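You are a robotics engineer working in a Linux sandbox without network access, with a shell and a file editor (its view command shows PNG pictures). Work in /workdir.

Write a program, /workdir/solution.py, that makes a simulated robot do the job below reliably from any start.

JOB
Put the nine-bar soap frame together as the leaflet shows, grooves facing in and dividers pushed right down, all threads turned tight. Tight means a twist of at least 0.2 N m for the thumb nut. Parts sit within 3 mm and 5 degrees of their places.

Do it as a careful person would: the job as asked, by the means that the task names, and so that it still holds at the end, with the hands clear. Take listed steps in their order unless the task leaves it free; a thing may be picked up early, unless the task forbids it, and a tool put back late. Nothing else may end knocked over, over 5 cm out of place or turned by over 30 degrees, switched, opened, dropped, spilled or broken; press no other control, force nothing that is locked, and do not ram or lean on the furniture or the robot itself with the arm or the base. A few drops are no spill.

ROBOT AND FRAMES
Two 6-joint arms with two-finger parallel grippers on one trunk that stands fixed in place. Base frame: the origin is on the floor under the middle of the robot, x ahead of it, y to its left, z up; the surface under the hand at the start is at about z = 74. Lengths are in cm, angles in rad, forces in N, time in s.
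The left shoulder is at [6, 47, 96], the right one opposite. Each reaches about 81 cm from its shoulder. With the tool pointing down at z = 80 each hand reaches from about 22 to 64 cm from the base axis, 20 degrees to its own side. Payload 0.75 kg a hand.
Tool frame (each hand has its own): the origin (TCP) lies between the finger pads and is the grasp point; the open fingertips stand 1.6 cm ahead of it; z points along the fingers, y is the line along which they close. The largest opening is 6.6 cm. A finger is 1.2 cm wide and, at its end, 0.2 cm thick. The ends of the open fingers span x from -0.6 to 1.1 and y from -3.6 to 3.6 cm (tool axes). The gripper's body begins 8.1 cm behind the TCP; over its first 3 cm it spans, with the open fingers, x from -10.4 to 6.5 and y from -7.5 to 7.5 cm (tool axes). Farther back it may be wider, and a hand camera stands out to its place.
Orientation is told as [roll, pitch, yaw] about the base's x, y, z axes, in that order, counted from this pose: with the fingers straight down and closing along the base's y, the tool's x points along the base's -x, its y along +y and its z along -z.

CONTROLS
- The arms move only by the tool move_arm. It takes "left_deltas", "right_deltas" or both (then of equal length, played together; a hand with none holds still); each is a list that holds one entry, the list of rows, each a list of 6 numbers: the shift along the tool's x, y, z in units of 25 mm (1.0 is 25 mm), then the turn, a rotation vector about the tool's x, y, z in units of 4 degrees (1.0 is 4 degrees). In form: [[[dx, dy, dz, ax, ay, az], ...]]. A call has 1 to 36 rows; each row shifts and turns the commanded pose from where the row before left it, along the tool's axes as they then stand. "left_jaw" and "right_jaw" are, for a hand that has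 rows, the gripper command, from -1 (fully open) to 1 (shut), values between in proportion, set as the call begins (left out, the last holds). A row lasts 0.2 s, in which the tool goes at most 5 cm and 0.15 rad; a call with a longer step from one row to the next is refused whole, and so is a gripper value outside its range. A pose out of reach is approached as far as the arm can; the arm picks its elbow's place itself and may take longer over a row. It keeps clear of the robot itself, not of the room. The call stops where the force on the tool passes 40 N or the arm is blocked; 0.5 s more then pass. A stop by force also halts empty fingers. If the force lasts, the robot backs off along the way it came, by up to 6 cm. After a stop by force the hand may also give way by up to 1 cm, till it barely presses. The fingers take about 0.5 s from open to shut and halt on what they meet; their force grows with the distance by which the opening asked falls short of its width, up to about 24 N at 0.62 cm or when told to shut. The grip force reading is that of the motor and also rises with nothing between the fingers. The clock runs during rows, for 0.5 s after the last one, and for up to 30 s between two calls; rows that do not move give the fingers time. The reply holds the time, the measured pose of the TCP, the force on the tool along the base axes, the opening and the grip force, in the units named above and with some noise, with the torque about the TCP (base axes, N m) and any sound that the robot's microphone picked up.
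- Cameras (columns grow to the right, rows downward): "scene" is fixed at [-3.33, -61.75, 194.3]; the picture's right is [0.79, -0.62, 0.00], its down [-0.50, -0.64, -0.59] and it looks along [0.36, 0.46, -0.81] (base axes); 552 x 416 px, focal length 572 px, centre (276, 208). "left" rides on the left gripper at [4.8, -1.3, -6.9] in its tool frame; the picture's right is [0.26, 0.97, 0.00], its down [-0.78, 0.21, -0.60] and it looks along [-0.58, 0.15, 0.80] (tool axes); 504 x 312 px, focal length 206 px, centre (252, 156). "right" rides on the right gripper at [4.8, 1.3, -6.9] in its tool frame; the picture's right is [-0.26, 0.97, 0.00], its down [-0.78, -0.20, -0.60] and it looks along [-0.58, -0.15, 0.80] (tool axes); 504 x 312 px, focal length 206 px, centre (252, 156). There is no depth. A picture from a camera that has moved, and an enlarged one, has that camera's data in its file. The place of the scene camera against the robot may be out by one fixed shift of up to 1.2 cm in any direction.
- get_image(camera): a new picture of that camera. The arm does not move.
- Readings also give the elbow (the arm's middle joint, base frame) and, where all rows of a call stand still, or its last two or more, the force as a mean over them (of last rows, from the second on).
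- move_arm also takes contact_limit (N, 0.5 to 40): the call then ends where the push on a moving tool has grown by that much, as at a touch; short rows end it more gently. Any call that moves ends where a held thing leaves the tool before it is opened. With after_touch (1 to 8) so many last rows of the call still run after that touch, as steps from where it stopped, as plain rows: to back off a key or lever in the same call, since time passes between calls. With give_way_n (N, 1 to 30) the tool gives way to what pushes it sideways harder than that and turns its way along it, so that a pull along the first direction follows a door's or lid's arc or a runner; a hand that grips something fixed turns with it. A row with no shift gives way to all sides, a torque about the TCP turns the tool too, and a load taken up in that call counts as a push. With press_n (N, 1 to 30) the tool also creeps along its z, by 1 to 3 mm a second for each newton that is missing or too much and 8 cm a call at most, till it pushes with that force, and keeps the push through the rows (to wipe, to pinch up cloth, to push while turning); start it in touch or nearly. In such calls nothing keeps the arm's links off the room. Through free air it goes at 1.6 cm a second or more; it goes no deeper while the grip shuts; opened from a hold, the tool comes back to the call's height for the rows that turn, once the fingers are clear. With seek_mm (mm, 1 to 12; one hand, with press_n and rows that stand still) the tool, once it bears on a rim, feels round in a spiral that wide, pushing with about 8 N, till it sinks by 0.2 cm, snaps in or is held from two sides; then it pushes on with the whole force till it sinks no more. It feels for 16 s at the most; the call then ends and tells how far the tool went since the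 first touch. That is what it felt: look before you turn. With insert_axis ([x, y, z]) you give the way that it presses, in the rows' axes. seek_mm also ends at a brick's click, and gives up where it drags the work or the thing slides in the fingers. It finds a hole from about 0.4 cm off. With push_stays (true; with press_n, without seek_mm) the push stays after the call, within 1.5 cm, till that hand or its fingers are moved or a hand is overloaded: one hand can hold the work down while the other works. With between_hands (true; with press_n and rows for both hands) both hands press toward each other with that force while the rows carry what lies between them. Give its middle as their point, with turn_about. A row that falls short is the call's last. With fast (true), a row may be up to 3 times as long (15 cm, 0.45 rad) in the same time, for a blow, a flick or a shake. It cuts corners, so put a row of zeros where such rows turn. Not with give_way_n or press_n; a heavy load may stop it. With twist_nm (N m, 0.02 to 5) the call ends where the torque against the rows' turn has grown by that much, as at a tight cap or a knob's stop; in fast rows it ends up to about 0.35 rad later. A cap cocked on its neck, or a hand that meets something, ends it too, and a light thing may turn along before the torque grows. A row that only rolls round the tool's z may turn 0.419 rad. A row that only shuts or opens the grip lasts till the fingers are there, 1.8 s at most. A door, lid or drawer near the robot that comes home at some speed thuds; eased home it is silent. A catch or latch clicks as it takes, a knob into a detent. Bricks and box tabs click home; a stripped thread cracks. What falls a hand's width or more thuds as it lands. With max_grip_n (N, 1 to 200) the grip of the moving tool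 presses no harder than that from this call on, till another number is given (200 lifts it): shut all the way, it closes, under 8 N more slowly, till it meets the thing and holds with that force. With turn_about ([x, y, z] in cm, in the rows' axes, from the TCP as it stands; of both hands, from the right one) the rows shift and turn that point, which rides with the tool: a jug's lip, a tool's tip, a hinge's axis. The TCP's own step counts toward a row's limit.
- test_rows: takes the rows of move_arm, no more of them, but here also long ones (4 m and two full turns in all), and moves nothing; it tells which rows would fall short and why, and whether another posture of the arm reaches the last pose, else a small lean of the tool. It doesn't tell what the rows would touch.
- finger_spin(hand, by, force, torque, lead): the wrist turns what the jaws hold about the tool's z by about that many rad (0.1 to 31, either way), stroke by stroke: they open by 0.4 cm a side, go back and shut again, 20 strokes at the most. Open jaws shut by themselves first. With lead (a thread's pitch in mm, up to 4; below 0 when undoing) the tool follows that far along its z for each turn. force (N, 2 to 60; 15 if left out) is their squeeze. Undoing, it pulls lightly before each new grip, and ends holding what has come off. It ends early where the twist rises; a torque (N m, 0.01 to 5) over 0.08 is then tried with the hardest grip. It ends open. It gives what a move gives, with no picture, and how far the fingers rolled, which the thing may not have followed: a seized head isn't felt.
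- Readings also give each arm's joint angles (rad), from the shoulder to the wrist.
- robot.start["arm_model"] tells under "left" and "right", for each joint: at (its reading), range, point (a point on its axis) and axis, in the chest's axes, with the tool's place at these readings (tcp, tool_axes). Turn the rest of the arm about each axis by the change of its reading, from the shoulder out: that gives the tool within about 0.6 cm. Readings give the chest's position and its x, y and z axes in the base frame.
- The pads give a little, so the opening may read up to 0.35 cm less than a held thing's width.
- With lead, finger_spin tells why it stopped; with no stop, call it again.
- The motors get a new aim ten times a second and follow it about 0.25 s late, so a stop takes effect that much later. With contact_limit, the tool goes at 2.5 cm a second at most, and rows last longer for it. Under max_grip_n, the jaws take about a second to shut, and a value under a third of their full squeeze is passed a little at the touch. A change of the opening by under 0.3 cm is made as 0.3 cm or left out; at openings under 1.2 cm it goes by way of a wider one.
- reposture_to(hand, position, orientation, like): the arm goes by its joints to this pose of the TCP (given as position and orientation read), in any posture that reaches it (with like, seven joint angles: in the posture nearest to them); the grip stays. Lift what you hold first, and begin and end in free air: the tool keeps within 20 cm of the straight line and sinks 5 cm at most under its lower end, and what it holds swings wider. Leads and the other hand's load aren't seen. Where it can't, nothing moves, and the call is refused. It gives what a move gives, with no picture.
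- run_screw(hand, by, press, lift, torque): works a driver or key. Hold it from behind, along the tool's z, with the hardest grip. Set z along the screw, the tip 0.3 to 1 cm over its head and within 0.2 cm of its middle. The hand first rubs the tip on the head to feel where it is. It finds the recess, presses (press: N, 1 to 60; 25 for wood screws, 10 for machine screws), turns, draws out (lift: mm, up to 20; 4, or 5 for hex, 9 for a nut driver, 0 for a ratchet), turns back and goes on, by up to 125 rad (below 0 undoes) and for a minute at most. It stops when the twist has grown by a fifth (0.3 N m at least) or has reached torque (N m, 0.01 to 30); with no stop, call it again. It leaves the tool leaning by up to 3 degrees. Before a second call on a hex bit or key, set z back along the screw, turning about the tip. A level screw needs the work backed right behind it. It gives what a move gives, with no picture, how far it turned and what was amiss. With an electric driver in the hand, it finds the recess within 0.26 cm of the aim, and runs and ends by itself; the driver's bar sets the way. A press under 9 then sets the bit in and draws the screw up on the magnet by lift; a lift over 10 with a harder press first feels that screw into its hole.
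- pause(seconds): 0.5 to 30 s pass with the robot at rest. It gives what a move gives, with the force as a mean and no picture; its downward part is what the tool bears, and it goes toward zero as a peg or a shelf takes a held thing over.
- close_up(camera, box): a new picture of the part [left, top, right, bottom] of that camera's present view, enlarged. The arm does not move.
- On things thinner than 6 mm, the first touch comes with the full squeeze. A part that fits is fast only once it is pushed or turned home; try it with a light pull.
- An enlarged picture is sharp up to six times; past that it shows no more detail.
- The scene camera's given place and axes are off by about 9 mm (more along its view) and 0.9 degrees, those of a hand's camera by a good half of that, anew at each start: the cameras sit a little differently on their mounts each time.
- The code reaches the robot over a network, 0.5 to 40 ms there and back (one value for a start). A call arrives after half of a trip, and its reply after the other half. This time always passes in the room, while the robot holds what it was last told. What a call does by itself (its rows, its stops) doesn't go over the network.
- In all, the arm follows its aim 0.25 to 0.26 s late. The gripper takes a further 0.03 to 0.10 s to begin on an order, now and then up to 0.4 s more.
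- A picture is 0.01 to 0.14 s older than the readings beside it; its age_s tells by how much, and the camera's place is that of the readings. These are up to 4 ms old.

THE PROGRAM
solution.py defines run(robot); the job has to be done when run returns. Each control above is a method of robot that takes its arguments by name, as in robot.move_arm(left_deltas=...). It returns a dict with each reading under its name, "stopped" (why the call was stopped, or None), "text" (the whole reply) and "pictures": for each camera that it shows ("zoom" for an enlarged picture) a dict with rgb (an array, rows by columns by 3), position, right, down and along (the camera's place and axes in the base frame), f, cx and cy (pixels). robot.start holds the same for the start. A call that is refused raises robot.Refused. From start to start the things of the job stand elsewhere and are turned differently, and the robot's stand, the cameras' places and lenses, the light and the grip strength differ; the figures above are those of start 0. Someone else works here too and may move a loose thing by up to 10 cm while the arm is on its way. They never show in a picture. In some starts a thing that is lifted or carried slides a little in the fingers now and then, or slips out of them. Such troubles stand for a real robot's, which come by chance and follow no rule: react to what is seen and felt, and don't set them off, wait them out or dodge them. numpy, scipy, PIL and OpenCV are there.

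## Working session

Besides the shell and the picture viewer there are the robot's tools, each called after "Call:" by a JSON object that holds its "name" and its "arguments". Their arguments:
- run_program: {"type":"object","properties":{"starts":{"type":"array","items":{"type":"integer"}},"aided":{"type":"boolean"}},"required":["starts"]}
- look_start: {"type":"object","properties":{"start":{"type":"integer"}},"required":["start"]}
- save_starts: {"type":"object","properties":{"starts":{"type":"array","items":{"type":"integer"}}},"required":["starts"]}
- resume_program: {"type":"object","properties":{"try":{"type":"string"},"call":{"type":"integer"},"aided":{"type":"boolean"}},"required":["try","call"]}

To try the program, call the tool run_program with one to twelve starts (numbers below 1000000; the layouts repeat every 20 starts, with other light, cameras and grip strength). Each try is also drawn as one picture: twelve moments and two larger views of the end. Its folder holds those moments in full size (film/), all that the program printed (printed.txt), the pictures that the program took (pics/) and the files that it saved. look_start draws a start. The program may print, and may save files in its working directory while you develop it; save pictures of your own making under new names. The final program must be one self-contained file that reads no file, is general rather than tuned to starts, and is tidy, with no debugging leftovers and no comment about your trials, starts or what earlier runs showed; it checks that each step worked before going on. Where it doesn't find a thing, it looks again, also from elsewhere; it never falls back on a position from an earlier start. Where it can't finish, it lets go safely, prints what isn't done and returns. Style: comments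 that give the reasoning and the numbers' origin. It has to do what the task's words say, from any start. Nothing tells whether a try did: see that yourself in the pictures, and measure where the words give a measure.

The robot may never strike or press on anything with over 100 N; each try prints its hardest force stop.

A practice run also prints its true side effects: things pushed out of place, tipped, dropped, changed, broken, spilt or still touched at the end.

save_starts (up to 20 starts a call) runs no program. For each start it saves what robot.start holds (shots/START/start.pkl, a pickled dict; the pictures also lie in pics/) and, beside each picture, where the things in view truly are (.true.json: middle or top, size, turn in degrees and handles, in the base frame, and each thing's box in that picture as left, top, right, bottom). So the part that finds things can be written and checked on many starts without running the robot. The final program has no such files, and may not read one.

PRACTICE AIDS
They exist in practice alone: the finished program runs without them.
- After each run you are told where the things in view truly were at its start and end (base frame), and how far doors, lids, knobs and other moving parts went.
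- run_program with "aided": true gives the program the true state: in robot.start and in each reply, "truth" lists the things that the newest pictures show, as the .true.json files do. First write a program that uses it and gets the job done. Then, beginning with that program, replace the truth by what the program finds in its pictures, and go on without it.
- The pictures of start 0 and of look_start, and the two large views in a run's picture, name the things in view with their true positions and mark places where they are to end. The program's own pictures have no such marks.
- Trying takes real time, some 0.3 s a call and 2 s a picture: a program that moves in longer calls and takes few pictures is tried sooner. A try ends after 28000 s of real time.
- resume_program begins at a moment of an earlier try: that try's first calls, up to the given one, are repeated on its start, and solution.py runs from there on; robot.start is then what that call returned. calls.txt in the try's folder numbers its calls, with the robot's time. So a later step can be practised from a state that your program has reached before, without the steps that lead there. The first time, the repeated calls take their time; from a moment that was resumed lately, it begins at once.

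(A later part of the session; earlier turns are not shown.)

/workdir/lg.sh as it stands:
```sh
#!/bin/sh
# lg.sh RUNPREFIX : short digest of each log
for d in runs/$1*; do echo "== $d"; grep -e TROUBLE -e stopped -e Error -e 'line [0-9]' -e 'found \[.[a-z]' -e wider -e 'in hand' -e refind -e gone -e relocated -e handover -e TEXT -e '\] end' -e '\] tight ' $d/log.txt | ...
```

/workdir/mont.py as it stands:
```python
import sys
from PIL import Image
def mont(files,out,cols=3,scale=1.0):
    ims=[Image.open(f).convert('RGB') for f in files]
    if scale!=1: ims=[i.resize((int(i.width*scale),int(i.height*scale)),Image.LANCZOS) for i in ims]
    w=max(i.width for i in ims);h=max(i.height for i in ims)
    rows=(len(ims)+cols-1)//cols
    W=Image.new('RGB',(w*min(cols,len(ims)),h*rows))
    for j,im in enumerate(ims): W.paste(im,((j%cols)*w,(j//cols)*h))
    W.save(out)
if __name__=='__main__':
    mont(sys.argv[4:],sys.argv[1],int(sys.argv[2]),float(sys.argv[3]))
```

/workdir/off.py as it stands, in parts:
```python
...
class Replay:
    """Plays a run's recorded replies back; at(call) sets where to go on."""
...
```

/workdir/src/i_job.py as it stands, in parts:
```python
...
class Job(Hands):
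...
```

Call:
{"name": "run_program", "arguments": {"starts": [83,84,88,89,99,91,93,95], "aided": true}}

```text
start 83: the program ran to its end; ended at 1658 s after 883 calls; force stops 0; side effects: none; picture: runs/029_start83/film.png
truly, at the start (base frame, cm): frame base middle [45.6, -15.9, 78.4], turned -93.0 degrees; frame side middle [48.8, 14.7, 77.1], turned -92.0 degrees; frame side middle [53.2, 14.6, 77.1], turned -92.0 degrees; frame end middle [48.8, -42.5, 77.1], turned -90.0 degrees; frame end middle [53.2, -42.5, 77.1], turned -90.0 degrees; long divider middle [41.2, 15.0, 76.9], turned -92.0 degrees; long divider middle [44.8, 14.9, 76.9], turned -92.0 degrees; cross divider middle [41.2, -42.5, 76.9], turned -90.0 degrees; cross divider middle [44.8, -42.5, 76.9], turned -90.0 degrees; clamp bar middle [37.0, 15.1, 76.2], turned -92.0 degrees; clamp bar middle [28.7, 7.0, 75.0], turned -88.0 degrees; thumb nut middle [28.6, -16.6, 74.8], turned -21.0 degrees; thumb nut middle [34.7, -40.1, 75.6], turned 90.0 degrees; thumb nut middle [33.9, -48.1, 75.6], turned 157.0 degrees; thumb nut middle [53.5, -57.1, 74.8], turned 97.0 degrees; long parts rack middle [43.2, 14.9, 75.1], turned -92.0 degrees
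truly, at the end (base frame, cm): frame base middle [33.3, -14.0, 78.4], turned -93.0 degrees; frame side middle [25.3, -13.5, 77.9], turned 87.0 degrees; frame side middle [41.4, -14.4, 77.9], turned -93.0 degrees; frame end middle [32.8, -24.4, 77.9], turned 177.0 degrees; frame end middle [34.0, -3.5, 77.9], turned -3.0 degrees; long divider middle [30.8, -13.8, 78.1], turned -93.0 degrees; long divider middle [35.9, -14.0, 78.1], turned -93.0 degrees; cross divider middle [33.2, -17.3, 78.1], turned 177.0 degrees; cross divider middle [33.6, -10.6, 78.1], turned 177.0 degrees; clamp bar middle [41.5, -14.4, 80.8], turned -93.0 degrees; clamp bar middle [25.4, -13.6, 80.8], turned -93.0 degrees; thumb nut middle [26.0, -1.7, 82.2], turned -81.0 degrees; thumb nut middle [40.7, -26.2, 82.2], turned 12.0 degrees; thumb nut middle [24.6, -25.3, 82.2], turned 138.0 degrees; thumb nut middle [42.0, -2.6, 82.2], turned 76.0 degrees; short parts rack middle [43.3, -42.5, 75.1], turned -90.0 degrees
The frame is together and all nuts are tight.
.79,   0.77, 346.  ])}
[879 1387s] tight 39.8 0.56 [0.01 0.01 0.03] TRUE [26.0, -1.7, 82.2] y-81.0 t0
[879 1387s] checkpoint t 1641.5
[883 1391s] end

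start 84: the program ran to its end; ended at 1620 s after 896 calls; force stops 0; side effects: pressed on rack with the arm or base; picture: runs/029_start84/film.png
truly, at the start (base frame, cm): frame base middle [46.6, 3.4, 78.4], turned -177.0 degrees; frame side middle [49.5, 30.3, 77.1], turned -91.0 degrees; frame side middle [53.9, 30.3, 77.1], turned -91.0 degrees; frame end middle [48.8, -22.5, 77.1], turned -90.0 degrees; frame end middle [53.2, -22.5, 77.1], turned -90.0 degrees; long divider middle [41.9, 30.4, 76.9], turned -91.0 degrees; long divider middle [45.5, 30.4, 76.9], turned -91.0 degrees; cross divider middle [41.2, -22.5, 76.9], turned -90.0 degrees; cross divider middle [44.8, -22.5, 76.9], turned -90.0 degrees; clamp bar middle [37.7, 30.5, 76.2], turned -91.0 degrees; clamp bar middle [29.3, 35.0, 75.0], turned 81.0 degrees; thumb nut middle [27.3, -6.8, 74.8], turned -19.0 degrees; thumb nut middle [34.7, -20.1, 75.6], turned 90.0 degrees; thumb nut middle [34.7, -24.9, 75.6], turned 90.0 degrees; thumb nut middle [41.9, -35.8, 74.8], turned 25.0 degrees; short parts rack middle [43.2, -22.5, 75.1], turned -90.0 degrees
truly, at the end (base frame, cm): frame base middle [35.6, 2.3, 78.4], turned 178.0 degrees; frame side middle [35.9, 10.4, 77.9], turned -2.0 degrees; frame side middle [35.4, -5.8, 77.9], turned 178.0 degrees; frame end middle [46.1, 2.0, 77.9], turned -92.0 degrees; frame end middle [25.2, 2.6, 77.9], turned 88.0 degrees; long divider middle [35.8, 4.9, 78.1], turned -2.0 degrees; long divider middle [35.5, -0.2, 78.1], turned -2.0 degrees; cross divider middle [32.3, 2.4, 78.1], turned -92.0 degrees; cross divider middle [39.0, 2.2, 78.1], turned -92.0 degrees; clamp bar middle [35.9, 10.3, 80.8], turned -2.0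 degrees; clamp bar middle [35.4, -5.8, 80.8], turned 178.0 degrees; thumb nut middle [24.1, 10.8, 82.2], turned -110.0 degrees; thumb nut middle [47.1, -6.1, 82.2], turned -18.0 degrees; thumb nut middle [47.7, 9.9, 82.2], turned 30.0 degrees; thumb nut middle [23.5, -5.3, 82.2], turned -10.0 degrees; long parts rack middle [43.8, 30.4, 75.1], turned -91.0 degrees
The frame is together and all nuts are tight.
79,   0.72, 277.  ])}
[892 1393s] tight 39.8 0.56 [ 0.02 -0.    0.03] TRUE [47.7, 9.9, 82.2] y30.0 t0
[892 1393s] checkpoint t 1604.2
[896 1398s] end

start 88: the program ran to its end; ended at 1768 s after 968 calls; force stops 0; side effects: none; picture: runs/029_start88/film.png
truly, at the start (base frame, cm): frame base middle [48.4, -12.0, 78.4], turned 11.0 degrees; frame side middle [48.9, 18.8, 77.1], turned -106.0 degrees; frame side middle [53.1, 17.5, 77.1], turned -106.0 degrees; frame end middle [48.8, -37.5, 77.1], turned -90.0 degrees; frame end middle [53.2, -37.5, 77.1], turned -90.0 degrees; long divider middle [41.6, 20.9, 76.9], turned -106.0 degrees; long divider middle [45.0, 19.9, 76.9], turned -106.0 degrees; cross divider middle [41.2, -37.5, 76.9], turned -90.0 degrees; cross divider middle [44.8, -37.5, 76.9], turned -90.0 degrees; clamp bar middle [37.5, 22.1, 76.2], turned -106.0 degrees; clamp bar middle [33.7, 23.2, 76.2], turned -106.0 degrees; thumb nut middle [29.5, -20.0, 74.8], turned 147.0 degrees; thumb nut middle [34.7, -35.1, 75.6], turned 90.0 degrees; thumb nut middle [34.7, -39.9, 75.6], turned 90.0 degrees; thumb nut middle [36.3, -53.1, 74.8], turned -89.0 degrees; long parts rack middle [43.5, 20.3, 75.1], turned -106.0 degrees
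truly, at the end (base frame, cm): frame base middle [37.4, -6.9, 78.4], turned -15.0 degrees; frame side middle [39.6, 0.9, 77.9], turned -16.0 degrees; frame side middle [35.3, -14.7, 77.9], turned 165.0 degrees; frame end middle [47.5, -9.7, 77.9], turned -105.0 degrees; frame end middle [27.4, -4.0, 77.9], turned 75.0 degrees; long divider middle [38.1, -4.3, 78.1], turned -16.0 degrees; long divider middle [36.7, -9.3, 78.1], turned 164.0 degrees; cross divider middle [34.2, -5.9, 78.1], turned -106.0 degrees; cross divider middle [40.6, -7.7, 78.1], turned -106.0 degrees; clamp bar middle [35.4, -14.7, 80.8], turned -16.0 degrees; clamp bar middle [39.5, 0.8, 80.8], turned -15.0 degrees; thumb nut middle [23.9, -11.5, 82.2], turned 37.0 degrees; thumb nut middle [28.2, 4.0, 82.2], turned 32.0 degrees; thumb nut middle [46.7, -17.7, 82.2], turned 15.0 degrees; thumb nut middle [50.9, -2.2, 82.2], turned -104.0 degrees; short parts rack middle [42.8, -37.5, 75.1], turned -90.0 degrees
The frame is together and all nuts are tight.
81,   0.76, 320.  ])}
[965 1477s] tight 41.9 0.42 [0.03 0.   0.  ] TRUE [50.9, -2.2, 82.2] y-104.0 t0
[965 1477s] checkpoint t 1756.7
[968 1480s] end

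start 89: the program ran to its end; ended at 1641 s after 894 calls; force stops 0; side effects: none; picture: runs/029_start89/film.png
truly, at the start (base frame, cm): frame base middle [57.2, -7.7, 78.4], turned 171.0 degrees; frame side middle [59.0, 22.9, 77.1], turned -86.0 degrees; frame side middle [63.4, 23.2, 77.1], turned -86.0 degrees; frame end middle [58.8, -32.5, 77.1], turned -90.0 degrees; frame end middle [63.2, -32.5, 77.1], turned -90.0 degrees; long divider middle [51.4, 22.3, 76.9], turned -86.0 degrees; long divider middle [55.0, 22.6, 76.9], turned -86.0 degrees; cross divider middle [51.2, -32.5, 76.9], turned -90.0 degrees; cross divider middle [54.8, -32.5, 76.9], turned -90.0 degrees; clamp bar middle [47.3, 22.0, 76.2], turned -86.0 degrees; clamp bar middle [41.5, 27.0, 76.2], turned -87.0 degrees; thumb nut middle [51.3, -48.3, 74.8], turned 66.0 degrees; thumb nut middle [44.7, -30.1, 75.6], turned 90.0 degrees; thumb nut middle [44.7, -34.9, 75.6], turned 90.0 degrees; thumb nut middle [37.0, -29.7, 74.8], turned 60.0 degrees; long parts rack middle [53.4, 22.5, 75.1], turned -86.0 degrees
truly, at the end (base frame, cm): frame base middle [43.1, -4.5, 78.4], turned 169.0 degrees; frame side middle [44.5, 3.4, 77.9], turned -11.0 degrees; frame side middle [41.6, -12.4, 77.9], turned 169.0 degrees; frame end middle [32.8, -2.6, 77.9], turned 79.0 degrees; frame end middle [53.4, -6.4, 77.9], turned -101.0 degrees; long divider middle [43.6, -2.0, 78.1], turned 169.0 degrees; long divider middle [42.7, -7.0, 78.1], turned -10.0 degrees; cross divider middle [39.8, -3.8, 78.1], turned -101.0 degrees; cross divider middle [46.4, -5.1, 78.1], turned -100.0 degrees; clamp bar middle [44.5, 3.3, 80.8], turned -11.0 degrees; clamp bar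 middle [41.7, -12.5, 80.8], turned 169.0 degrees; thumb nut middle [33.0, 5.6, 82.2], turned 39.0 degrees; thumb nut middle [53.2, -14.6, 82.2], turned 10.0 degrees; thumb nut middle [30.0, -10.2, 82.2], turned 68.0 degrees; thumb nut middle [56.1, 1.2, 82.8], turned 143.0 degrees; short parts rack middle [53.2, -32.5, 75.1], turned -90.0 degrees
Not done: 1 nut(s) not tight. Last trouble: no hand can turn the nut on this stud.
 nut on this stud
[890 1367s] TROUBLE no hand can turn the nut on this stud
[891 1368s] TROUBLE no hand can turn the nut on this stud
[894 1371s] end

start 99: the program ran to its end; ended at 1622 s after 876 calls; force stops 0; side effects: none; picture: runs/029_start99/film.png
truly, at the start (base frame, cm): frame base middle [50.1, 5.4, 78.4], turned -91.0 degrees; frame side middle [54.6, 36.5, 77.1], turned -88.0 degrees; frame side middle [59.0, 36.6, 77.1], turned -88.0 degrees; frame end middle [53.8, -22.5, 77.1], turned -90.0 degrees; frame end middle [58.2, -22.5, 77.1], turned -90.0 degrees; long divider middle [47.0, 36.3, 76.9], turned -88.0 degrees; long divider middle [50.6, 36.4, 76.9], turned -88.0 degrees; cross divider middle [46.2, -22.5, 76.9], turned -90.0 degrees; cross divider middle [49.8, -22.5, 76.9], turned -90.0 degrees; clamp bar middle [42.8, 36.2, 76.2], turned -88.0 degrees; clamp bar middle [35.0, 38.7, 74.6], turned 93.0 degrees; thumb nut middle [37.1, -14.7, 75.6], turned 169.0 degrees; thumb nut middle [39.7, -20.1, 75.6], turned 90.0 degrees; thumb nut middle [39.7, -24.9, 75.6], turned 90.0 degrees; thumb nut middle [41.9, -38.8, 74.8], turned -158.0 degrees; short parts rack middle [48.2, -22.5, 75.1], turned -90.0 degrees
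truly, at the end (base frame, cm): frame base middle [38.5, 2.9, 78.4], turned -85.0 degrees; frame side middle [46.5, 3.6, 77.9], turned -85.0 degrees; frame side middle [30.5, 2.2, 77.9], turned 95.0 degrees; frame end middle [39.5, -7.5, 77.9], turned -175.0 degrees; frame end middle [37.6, 13.3, 77.9], turned 5.0 degrees; long divider middle [36.0, 2.7, 78.1], turned -85.0 degrees; long divider middle [41.1, 3.2, 78.1], turned -85.0 degrees; cross divider middle [38.9, -0.4, 78.1], turned -175.0 degrees; cross divider middle [38.3, 6.3, 78.1], turned 5.0 degrees; clamp bar middle [30.6, 2.1, 80.8], turned -85.0 degrees; clamp bar middle [46.6, 3.6, 80.8], turned 95.0 degrees; thumb nut middle [29.5, 14.0, 82.2], turned 96.0 degrees; thumb nut middle [47.5, -8.2, 82.2], turned 22.0 degrees; thumb nut middle [45.5, 15.3, 82.2], turned 20.0 degrees; thumb nut middle [31.5, -9.5, 82.2], turned 164.0 degrees; long parts rack middle [48.8, 36.3, 75.1], turned -88.0 degrees
The frame is together and all nuts are tight.
 0.81,   0.73, 263.  ])}
[871 1377s] tight 40.0 0.5 [0.05 0.   0.05] TRUE [29.5, 14.0, 82.2] y96.0 t0
[871 1377s] checkpoint t 1599.7
[876 1382s] end

start 91: the program ran to its end; ended at 1511 s after 795 calls; force stops 0; side effects: none; picture: runs/029_start91/film.png
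truly, at the start (base frame, cm): frame base middle [50.3, -1.6, 78.4], turned -89.0 degrees; frame side middle [53.1, 28.7, 77.1], turned -94.0 degrees; frame side middle [57.5, 28.4, 77.1], turned -94.0 degrees; frame end middle [53.8, -27.5, 77.1], turned -90.0 degrees; frame end middle [58.2, -27.5, 77.1], turned -90.0 degrees; long divider middle [45.5, 29.3, 76.9], turned -94.0 degrees; long divider middle [49.1, 29.0, 76.9], turned -94.0 degrees; cross divider middle [46.2, -27.5, 76.9], turned -90.0 degrees; cross divider middle [49.8, -27.5, 76.9], turned -90.0 degrees; clamp bar middle [41.3, 29.6, 76.2], turned -94.0 degrees; clamp bar middle [32.0, 28.5, 75.0], turned 77.0 degrees; thumb nut middle [32.8, -2.1, 74.8], turned 63.0 degrees; thumb nut middle [39.7, -25.1, 75.6], turned 90.0 degrees; thumb nut middle [39.7, -29.9, 75.6], turned 90.0 degrees; thumb nut middle [41.6, -44.7, 74.8], turned 90.0 degrees; long parts rack middle [47.5, 29.2, 75.1], turned -94.0 degrees
truly, at the end (base frame, cm): frame base middle [39.1, -0.6, 78.4], turned -79.0 degrees; frame side middle [47.0, 1.0, 77.9], turned -79.0 degrees; frame side middle [31.2, -2.3, 77.9], turned 101.0 degrees; frame end middle [41.2, -10.9, 77.9], turned -168.0 degrees; frame end middle [37.1, 9.6, 77.9], turned 12.0 degrees; long divider middle [36.7, -1.1, 78.1], turned -79.0 degrees; long divider middle [41.7, -0.1, 78.1], turned 101.0 degrees; cross divider middle [39.8, -3.9, 78.1], turned -168.0 degrees; cross divider middle [38.5, 2.6, 78.1], turned 12.0 degrees; clamp bar middle [31.2, -2.3, 80.8], turned -79.0 degrees; clamp bar middle [47.1, 1.1, 80.8], turned -79.0 degrees; thumb nut middle [49.3, -10.6, 82.2], turned -113.0 degrees; thumb nut middle [28.8, 9.3, 82.8],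 turned 131.0 degrees; thumb nut middle [44.6, 12.5, 82.8], turned 165.0 degrees; thumb nut middle [33.5, -13.8, 82.8], turned 131.0 degrees; long parts rack middle [47.5, 29.2, 75.1], turned -94.0 degrees
Not done: 4 nut(s) not tight. Last trouble: a nut is not where it was.
s] judged {base: array([   0.8,    0.7, 1215. ]), nut: array([  0.42,   0.4 , 246.  ])}
[792 1298s] TROUBLE a nut is not where it was
[795 1303s] end

start 93: the program ran to its end; ended at 1541 s after 871 calls; force stops 0; side effects: none; picture: runs/029_start93/film.png
truly, at the start (base frame, cm): frame base middle [46.0, -0.5, 78.4], turned -97.0 degrees; frame side middle [42.7, 31.7, 77.1], turned -91.0 degrees; frame side middle [47.1, 31.7, 77.1], turned -91.0 degrees; frame end middle [43.8, -27.5, 77.1], turned -90.0 degrees; frame end middle [48.2, -27.5, 77.1], turned -90.0 degrees; long divider middle [35.1, 31.9, 76.9], turned -91.0 degrees; long divider middle [38.7, 31.8, 76.9], turned -91.0 degrees; cross divider middle [36.2, -27.5, 76.9], turned -90.0 degrees; cross divider middle [39.8, -27.5, 76.9], turned -90.0 degrees; clamp bar middle [30.9, 31.9, 76.2], turned -91.0 degrees; clamp bar middle [26.9, 32.0, 76.2], turned -91.0 degrees; thumb nut middle [42.9, -40.9, 74.8], turned -67.0 degrees; thumb nut middle [29.7, -25.1, 75.6], turned 90.0 degrees; thumb nut middle [29.7, -29.9, 75.6], turned 90.0 degrees; thumb nut middle [27.3, -4.0, 74.8], turned -165.0 degrees; short parts rack middle [38.2, -27.5, 75.1], turned -90.0 degrees
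truly, at the end (base frame, cm): frame base middle [31.8, -1.5, 78.4], turned -92.0 degrees; frame side middle [39.9, -1.8, 77.9], turned -92.0 degrees; frame end middle [31.5, -12.0, 77.9], turned 178.0 degrees; frame end middle [32.2, 8.9, 77.9], turned -2.0 degrees; long divider middle [29.3, -1.4, 78.1], turned -92.0 degrees; long divider middle [34.4, -1.6, 78.1], turned -92.0 degrees; cross divider middle [31.8, -4.8, 78.1], turned 178.0 degrees; cross divider middle [32.0, 1.9, 78.1], turned 178.0 degrees; clamp bar middle [39.9, -1.8, 80.8], turned -92.0 degrees; clamp bar middle [23.9, -1.4, 80.8], turned -92.0 degrees; thumb nut middle [23.3, -13.1, 82.2], turned -65.0 degrees; thumb nut middle [39.4, -13.6, 82.2], turned -56.0 degrees; thumb nut middle [24.2, 10.5, 82.2], turned 24.0 degrees; thumb nut middle [40.3, 10.0, 82.2], turned 127.0 degrees; long parts rack middle [37.1, 31.8, 75.1], turned -91.0 degrees; short parts rack middle [38.2, -27.5, 75.1], turned -90.0 degrees
The frame is together and all nuts are tight.
0.81,   0.74, 323.  ])}
[868 1295s] tight 39.5 0.44 [0.03 0.01 0.02] TRUE [24.2, 10.5, 82.2] y24.0 t0
[868 1295s] checkpoint t 1523.8
[871 1299s] end

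start 95: the program ran to its end; ended at 1633 s after 892 calls; force stops 0; side effects: none; picture: runs/029_start95/film.png
truly, at the start (base frame, cm): frame base middle [51.2, -0.5, 78.4], turned -90.0 degrees; frame side middle [53.8, 29.5, 77.1], turned -90.0 degrees; frame side middle [58.2, 29.5, 77.1], turned -90.0 degrees; frame end middle [53.8, -27.5, 77.1], turned -90.0 degrees; frame end middle [58.2, -27.5, 77.1], turned -90.0 degrees; long divider middle [46.2, 29.5, 76.9], turned -90.0 degrees; long divider middle [49.8, 29.5, 76.9], turned -90.0 degrees; cross divider middle [46.2, -27.5, 76.9], turned -90.0 degrees; cross divider middle [49.8, -27.5, 76.9], turned -90.0 degrees; clamp bar middle [42.0, 29.5, 76.2], turned -90.0 degrees; clamp bar middle [33.9, 17.4, 75.5], turned -104.0 degrees; thumb nut middle [32.1, -39.4, 74.8], turned 153.0 degrees; thumb nut middle [39.7, -25.1, 75.6], turned 90.0 degrees; thumb nut middle [39.7, -29.9, 75.6], turned 90.0 degrees; thumb nut middle [42.2, -47.7, 74.8], turned -145.0 degrees; short parts rack middle [48.2, -27.5, 75.1], turned -90.0 degrees
truly, at the end (base frame, cm): frame base middle [38.2, -2.6, 78.4], turned -90.0 degrees; frame side middle [46.3, -2.6, 77.9], turned -90.0 degrees; frame side middle [30.2, -2.6, 77.9], turned 90.0 degrees; frame end middle [38.2, -13.1, 77.9], turned 180.0 degrees; frame end middle [38.3, 7.9, 77.9], turned 0.0 degrees; long divider middle [35.7, -2.5, 78.1], turned -90.0 degrees; long divider middle [40.8, -2.6, 78.1], turned 90.0 degrees; cross divider middle [38.2, -5.9, 78.1], turned 180.0 degrees; cross divider middle [38.3, 0.8, 78.1], turned 180.0 degrees; clamp bar middle [46.3, -2.7, 80.8], turned 90.0 degrees; clamp bar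 middle [30.2, -2.7, 80.8], turned -90.0 degrees; thumb nut middle [46.2, -14.4, 82.2], turned 102.0 degrees; thumb nut middle [30.1, -14.4, 82.2], turned -12.0 degrees; thumb nut middle [30.2, 9.2, 82.2], turned 6.0 degrees; thumb nut middle [46.3, 9.2, 82.2], turned -170.0 degrees; long parts rack middle [48.2, 29.5, 75.1], turned -90.0 degrees
The frame is together and all nuts are tight.
  0.85,   0.8 , 270.  ])}
[889 1390s] tight 41.0 0.52 [0.01 0.01 0.03] TRUE [30.2, 9.2, 82.2] y6.0 t0
[889 1390s] checkpoint t 1620.1
[892 1393s] end
```

```bash
cd /workdir && ./lg.sh 029 170 | grep -v '\] tight' | awk '{k=$0; sub(/^\[[0-9]+ [0-9]+s\] /,"",k); if(k!=p) print; p=k}' | sed 's/  */ /g' | head -130; cat dist.py
```

```text
== runs/029_start83
[41 241s] handover right 1.4 [-1.09 1.33 0.61] [90.05 -0.42 -0.97] [3.35 0. 1.8 ] [ 0. 180. 0.] [30.37 -8.21 95.58] [ 26.96 -46.7 -112.74]
[255 484s] wider long divider [ 0.62 0.62 68. ] [ 0.78 0.75 54. ]
[546 909s] in hand [0.63 0.61 0.63 0.56 0.46 0.48 0.51 0.39 0.39]
[883 1391s] end
== runs/029_start84
[271 446s] wider cross divider [ 0.67 0.67 82. ] [ 1. 0.8 35. ]
[623 985s] stopped: stopped in row 5 (right hand): the arm was blocked (upper arm on something outside); the commanded pose is now the measured one
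[623 985s] TROUBLE the arm was stopped: stopped in row 5 (right hand): the arm was blocked (upper arm on something outside); the commanded pose is now the measured one
[896 1398s] end
== runs/029_start88
[968 1480s] end
== runs/029_start89
[183 332s] wider end [ 0.59 0.53 108. ] [ 0.7 0.68 104. ]
[198 350s] wider end [ 0.69 0.56 410. ] [ 0.86 0.86 417. ]
[288 460s] wider cross divider [ 0.64 0.63 96. ] [ 0.98 0.92 96. ]
[380 621s] wider bar [ 0.65 0.52 323. ] [ 0.82 0.78 319. ]
[466 760s] wider bar [ 0.34 0.26 405. ] [ 0.93 0.92 405. ]
[567 916s] TROUBLE a nut is not where it was
[580 930s] relocated nut []
[883 1361s] TROUBLE no hand can turn the nut on this stud
[894 1371s] end
== runs/029_start91
[399 650s] TROUBLE the bar has turned in the fingers so that it cannot be put in
[665 1051s] stopped: stopped in row 5 (right hand): the held thing left the tool; the commanded pose is now the measured one
[665 1051s] TROUBLE the fingers came off the nut
[711 1116s] wider base [ 0.2 0.1 1378. ] [ 0.79 0.77 1263. ]
[711 1119s] TROUBLE a nut is not where it was
[720 1165s] refind base [0.55, np.float64(0.47), np.float64(0.47), np.float64(0.13), np.float64(0.24)]
[720 1180s] refind short rack [0.55, np.float64(0.43), np.float64(0.38), np.float64(0.43), np.float64(0.46)]
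[720 1180s] relocated nut []
[725 1196s] wider base [ 0.49 0.31 1147. ] [ 0.68 0.59 991. ]
[725 1199s] TROUBLE a nut is not where it was
[734 1223s] refind short rack [0.55, np.float64(0.6), np.float64(0.26), np.float64(0.28), np.float64(0.61)]
[734 1223s] relocated nut []
[738 1235s] wider base [ 0.63 0.58 1127. ] [ 0.83 0.82 1107. ]
[751 1247s] stopped: stopped in row 4 (right hand): the held thing left the tool; the commanded pose is now the measured one
[751 1247s] TROUBLE the fingers came off the nut
[760 1258s] wider base [ 0.22 0.1 593. ] [ 0.84 0.8 636. ]
[767 1266s] TROUBLE the fingers came off the nut
[775 1276s] wider base [ 0.31 0.11 616. ] [ 0.85 0.82 681. ]
[782 1284s] TROUBLE the fingers came off the nut
[792 1296s] wider base [ 0.18 0.09 1105. ] [ 0.8 0.7 1215. ]
[792 1298s] TROUBLE a nut is not where it was
[795 1303s] end
== runs/029_start93
[232 374s] wider long divider [ 0.57 0.57 105. ] [ 0.87 0.8 55. ]
[265 420s] wider long divider [ 0.63 0.62 468. ] [ 0.84 0.82 354. ]
[871 1299s] end
== runs/029_start95
[320 524s] wider cross divider [ 0.72 0.64 371. ] [ 0.79 0.78 369. ]
[892 1393s] end
== runs/029_start99
[56 204s] wider side [ 0.58 0.41 386. ] [ 0.91 0.81 386. ]
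[382 635s] in hand [0.5 0.46 0.42 0.51 0.54 0.39 0.34 0.36 0.29]
[520 851s] TROUBLE a nut is not where it was
[533 866s] relocated nut []
[876 1382s] end
# disturbances in aided runs: things that jump with no hand near, and slips
from off import *
for d in sorted(glob.glob(f'runs/{sys.argv[1]}*')):
    r=Replay(d[5:]);prev=None;hands=None;out=[]
    for n,e in r.log.items():
        x=e[3];ts=truth_list(x)
        h=[np.array(x[a+'_position']) for a in('left','right')] if 'left_position' in x else hands
        if x.get('stopped') and 'left the tool' in x['stopped']: out.append(f'{n} left the tool')
        if ts and prev:
            for name in {t['name'] for t in ts}:
                a=[t for t in prev if t['name']==name];b=[t for t in ts if t['name']==name]
                if len(a)!=len(b): continue
                gone=[t for t in a if all(norm(np.subtract(t['centre'],u['centre']))>.7 for u in b)]
                new=[t for t in b if all(norm(np.subtract(t['centre'],u['centre']))>.7 for u in a)]
                for t,u in zip(gone,new):
                    w=[x.get(k+'_grip_width',9) for k in('left','right')]
                    near=[norm(np.subtract(t['centre'],p)) for p in hands]
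                    if not any(dd<(19 if 'base' in name else 9) and ww<3.3 for dd,ww in zip(near,w)) and min(norm(np.subtract(t['centre'],u['centre'])),99)<14 and e[1]=='move_arm':
                        out.append(f"{n} t{x['t']:.0f} {name} {t['centre']}y{t['yaw']:.0f}t{t['tilt']} -> {u['centre']}y{u['yaw']:.0f}t{u['tilt']} hands {np.round(near)} w{w}")
        prev,hands=ts or prev,h
    print(d,*out[:8],sep='\n   ')
```

```bash
cd /workdir && awk -F'[][ ]' '$2>=610 && $2<=626' runs/029_start84/log.txt | cut -c1-200; cat > /tmp/p.py <<'EOF'
from off import *
r=Replay('029_start84');j=Job(r)
for n in range(619,626):
    e=r.log[n];x=e[3]
    if 'right_position' in x: print(n,e[1],len(e[2].get('right_deltas',[[]])[0]),x['right_position'],x['right_orientation'],x['right_elbow'],x['right_joint angles'],x['right_wrist_force'])
print(r.log[623][3]['text'][:900])
EOF
python3 - < /tmp/p.py; ls runs/029_start84/film
```

```text
[610 967s] twist 39.0 0.37 2.59 [-0.17 -0.02  0.12] [ 0.29 -0.24 -1.55]
[611 968s] twist 39.2 0.24 2.59 [-0.08 -0.03  0.15] [ 0.1  -0.29 -0.92]
[613 971s] twist 40.1 0.47 2.52 [0.21 0.   0.18] [-0.36  0.27 -2.37]
[619 975s] judged {base: array([  0.85,   0.81, 951.  ]), nut: array([  0.8 ,   0.74, 205.  ])}
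[619 975s] tight 40.1 0.47 [-0.03 -0.    0.01] TRUE [23.8, -5.3, 82.2] y-10.0 t0
[619 975s] checkpoint t 1076.8
[619 975s] tighten left [0.35 0.   2.2 ] [  0. 180.   0.] 5.76 0.6357753402549378
[622 983s] stand by right 0.61 True
[623 985s] stopped: stopped in row 5 (right hand): the arm was blocked (upper arm on something outside); the commanded pose is now the measured one
[623 985s] TROUBLE the arm was stopped: stopped in row 5 (right hand): the arm was blocked (upper arm on something outside); the commanded pose is now the measured one
[624 986s] tighten left [0.35 0.   2.2 ] [  0. 180.   0.] 5.41 0.6357753402549378
[625 989s] stand by right 0.61 True
620 move_arm 0 [14.97, -26.91, 102.81] [0.12, -0.492, 1.112] [-3.49, -61.4, 121.32] [0.991, -0.794, 0.0, 2.398, 0.201, 1.072, -0.206] [13.0, 1.1, 0.3]
621 move_arm 0 [14.97, -26.9, 102.81] [0.12, -0.492, 1.112] [-3.49, -61.4, 121.32] [0.991, -0.794, 0.0, 2.398, 0.201, 1.072, -0.206] [12.6, 1.1, -0.4]
622 move_arm 0 [14.97, -26.9, 102.81] [0.12, -0.492, 1.112] [-3.4, -61.4, 121.29] [0.991, -0.794, 0.0, 2.398, 0.201, 1.072, -0.206] [12.7, 1.1, -0.9]
623 move_arm 10 [15.09, -25.88, 103.11] [0.106, -0.503, 1.14] [-2.61, -61.1, 121.78] [1.025, -0.763, 0.0, 2.375, 0.185, 1.049, -0.195] [1.1, 3.2, 1.4]
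624 pause 0 [15.16, -26.17, 103.04] [0.107, -0.499, 1.131] [-2.81, -61.1, 121.59] [1.014, -0.771, 0.0, 2.382, 0.187, 1.054, -0.197] [1.9, 4.1, 1.4]
625 move_arm 0 [15.14, -26.21, 103.0] [0.107, -0.499, 1.129] [-2.81, -61.2, 121.58] [1.014, -0.773, 0.0, 2.384, 0.187, 1.054, -0.197] [1.5, 4.0, 1.6]
t: 1103.8
left_position: [24.18, 11.48, 88.87]
left_orientation: [0.038, -0.016, 1.819]
left_wrist_force: [0.7, -0.9, 0.9]
left_ft_torque: [0.03, 0.06, 0.01]
left_grip_width: 6.59
left_grasp_force: 0.1
left_joint angles: [1.08, 0.279, 0.0, 1.791, 0.038, 1.094, 2.882]
left_elbow: [12.6, 34.59, 123.19]
right_position: [15.09, -25.88, 103.11]
right_orientation: [0.106, -0.503, 1.14]
right_wrist_force: [1.1, 3.2, 1.4]
right_ft_torque: [0.1, -0.12, -0.02]
right_grip_width: 6.59
right_grasp_force: 0.0
right_joint angles: [1.025, -0.763, 0.0, 2.375, 0.185, 1.049, -0.195]
right_elbow: [-2.61, -61.1, 121.78]
right joints allow a turn about the tool's z of: [3.142, -2.793]
the right upper arm leant on something, up to 325 N
chest position: [-0.01, -0.03, 96.0]
chest axes: [[1.0, -0.0002, 0.0], [0.0002, 1.0, 0.0001], [0.0, -0.0001, 1.0]]
hardest press of base, trunk or arm so far: 323 N
stops so fa
00_0s.png
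01_28s.png
02_117s.png
03_162s.png
04_260s.png
05_368s.png
06_567s.png
07_795s.png
08_988s.png
09_1154s.png
10_1422s.png
11_1620s.png
```

View /workdir/runs/029_start84/film.png

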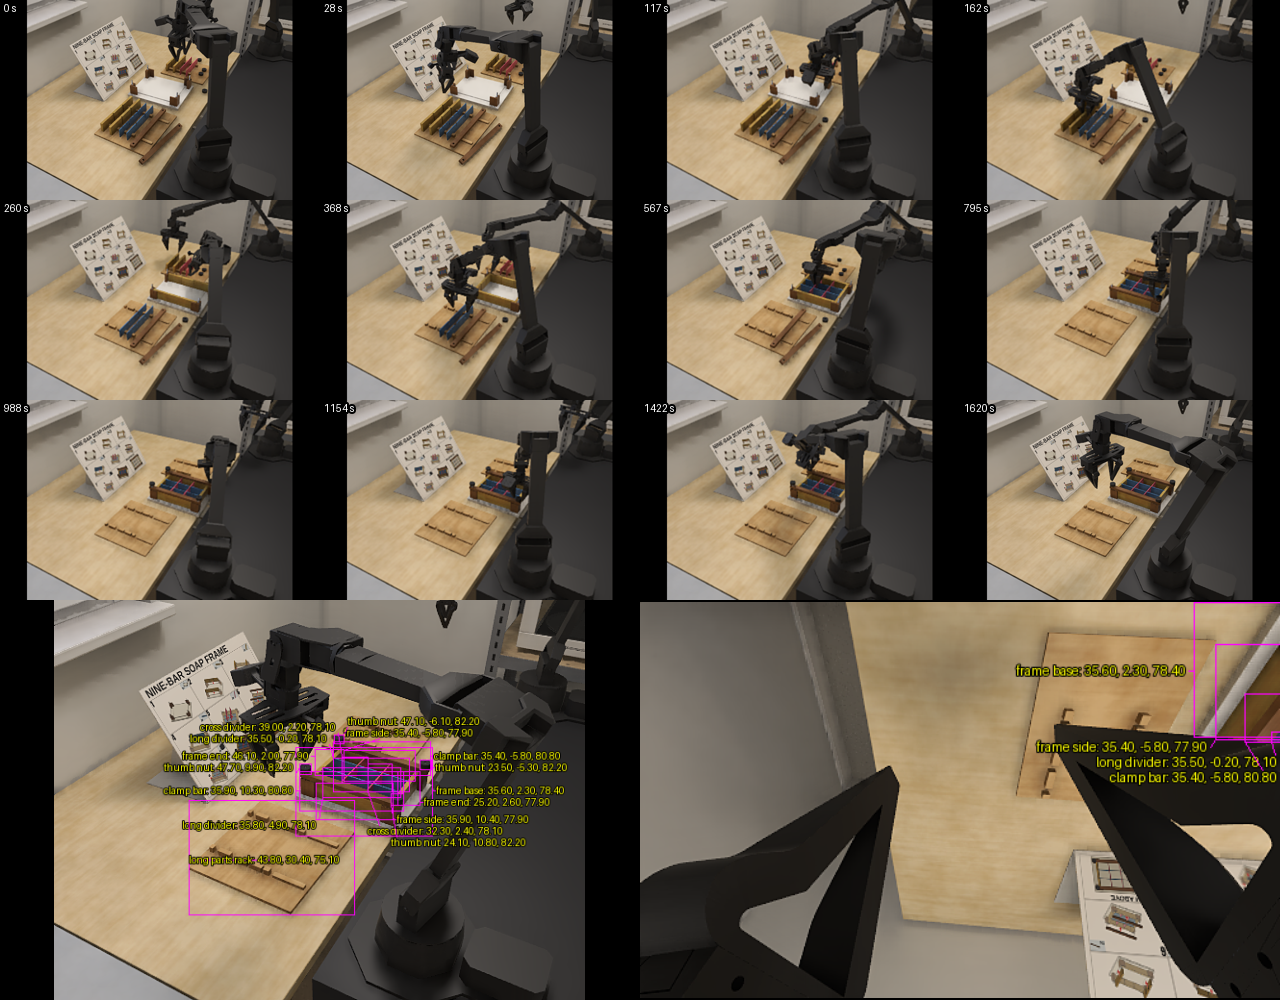

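```bash
cd /workdir && cat > /tmp/p.py <<'EOF'
from off import *
for d in sorted(glob.glob('runs/02[89]*')):
    r=Replay(d[5:]);R=[e[3] for e in r.log.values() if 'left_elbow' in e[3]]
    out=[]
    for a in('left','right'):
        q=np.array([x[a+'_joint angles'] for x in R]);p=np.array([x[a+'_position'] for x in R]);el=np.array([x[a+'_elbow'] for x in R])
        out.append(f"{a[0]} q1min {q[:,1].min():.2f} n<-.4 {(q[:,1]<-.4).sum()} elbow|y| {np.abs(el[:,1]).max():.0f} tcp x {p[:,0].min():.0f}..{p[:,0].max():.0f} |y| {np.abs(p[:,1]).max():.0f} z {p[:,2].max():.0f}")
    t=R[-1]['text'];print(d[5:],*out,[l for l in t.split('\n') if 'hardest' in l or 'so far' in l])
EOF
python3 - < /tmp/p.py; python3 mont.py view/a.png 5 0.55 $(for i in $(seq 0 19); do echo shots/$i/pics/000_scene.png; done)
```

```text
028_start60 l q1min -0.39 n<-.4 0 elbow|y| 49 tcp x 3..58 |y| 42 z 106 r q1min -0.27 n<-.4 0 elbow|y| 48 tcp x 21..70 |y| 42 z 106 []
028_start63 l q1min -0.27 n<-.4 0 elbow|y| 48 tcp x 6..49 |y| 42 z 110 r q1min -0.27 n<-.4 0 elbow|y| 48 tcp x 15..44 |y| 42 z 108 []
028_start64 l q1min -0.27 n<-.4 0 elbow|y| 48 tcp x 9..54 |y| 42 z 106 r q1min -0.32 n<-.4 0 elbow|y| 48 tcp x 23..53 |y| 42 z 106 []
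028_start65 l q1min -0.27 n<-.4 0 elbow|y| 48 tcp x 17..56 |y| 42 z 108 r q1min -0.63 n<-.4 69 elbow|y| 59 tcp x 16..53 |y| 60 z 109 ['stops so far: 1, the hardest at 48 N']
028_start68 l q1min -0.27 n<-.4 0 elbow|y| 48 tcp x 9..53 |y| 42 z 106 r q1min -0.26 n<-.4 0 elbow|y| 48 tcp x -0..53 |y| 42 z 106 []
028_start69 l q1min -0.37 n<-.4 0 elbow|y| 48 tcp x 32..59 |y| 47 z 106 r q1min -0.27 n<-.4 0 elbow|y| 48 tcp x 31..51 |y| 47 z 106 []
028_start72 l q1min -0.48 n<-.4 8 elbow|y| 53 tcp x 21..57 |y| 42 z 106 r q1min -0.27 n<-.4 0 elbow|y| 48 tcp x 14..58 |y| 42 z 109 []
028_start79 l q1min -0.27 n<-.4 0 elbow|y| 48 tcp x 32..52 |y| 48 z 106 r q1min -0.27 n<-.4 0 elbow|y| 48 tcp x 29..47 |y| 47 z 106 []
029_start83 l q1min -0.27 n<-.4 0 elbow|y| 48 tcp x 21..53 |y| 42 z 111 r q1min -0.49 n<-.4 32 elbow|y| 54 tcp x 9..54 |y| 57 z 106 []
029_start84 l q1min -0.28 n<-.4 0 elbow|y| 48 tcp x 10..54 |y| 42 z 106 r q1min -0.80 n<-.4 128 elbow|y| 61 tcp x 15..56 |y| 42 z 106 ['hardest press of base, trunk or arm so far: 323 N', 'stops so far: 1']
029_start88 l q1min -0.27 n<-.4 0 elbow|y| 48 tcp x 10..53 |y| 42 z 106 r q1min -0.49 n<-.4 62 elbow|y| 56 tcp x 16..53 |y| 53 z 106 []
029_start89 l q1min -0.27 n<-.4 0 elbow|y| 48 tcp x 17..63 |y| 42 z 108 r q1min -0.28 n<-.4 0 elbow|y| 48 tcp x 30..63 |y| 48 z 108 []
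029_start91 l q1min -0.27 n<-.4 0 elbow|y| 48 tcp x 22..58 |y| 42 z 106 r q1min -0.29 n<-.4 0 elbow|y| 50 tcp x 6..58 |y| 45 z 106 []
029_start93 l q1min -0.41 n<-.4 14 elbow|y| 50 tcp x 16..51 |y| 42 z 107 r q1min -0.34 n<-.4 0 elbow|y| 51 tcp x 6..48 |y| 42 z 106 []
029_start95 l q1min -0.28 n<-.4 0 elbow|y| 48 tcp x 23..58 |y| 42 z 106 r q1min -0.27 n<-.4 0 elbow|y| 48 tcp x 8..58 |y| 48 z 106 []
029_start99 l q1min -0.27 n<-.4 0 elbow|y| 48 tcp x 26..59 |y| 42 z 106 r q1min -0.27 n<-.4 0 elbow|y| 48 tcp x 15..58 |y| 42 z 106 []
```

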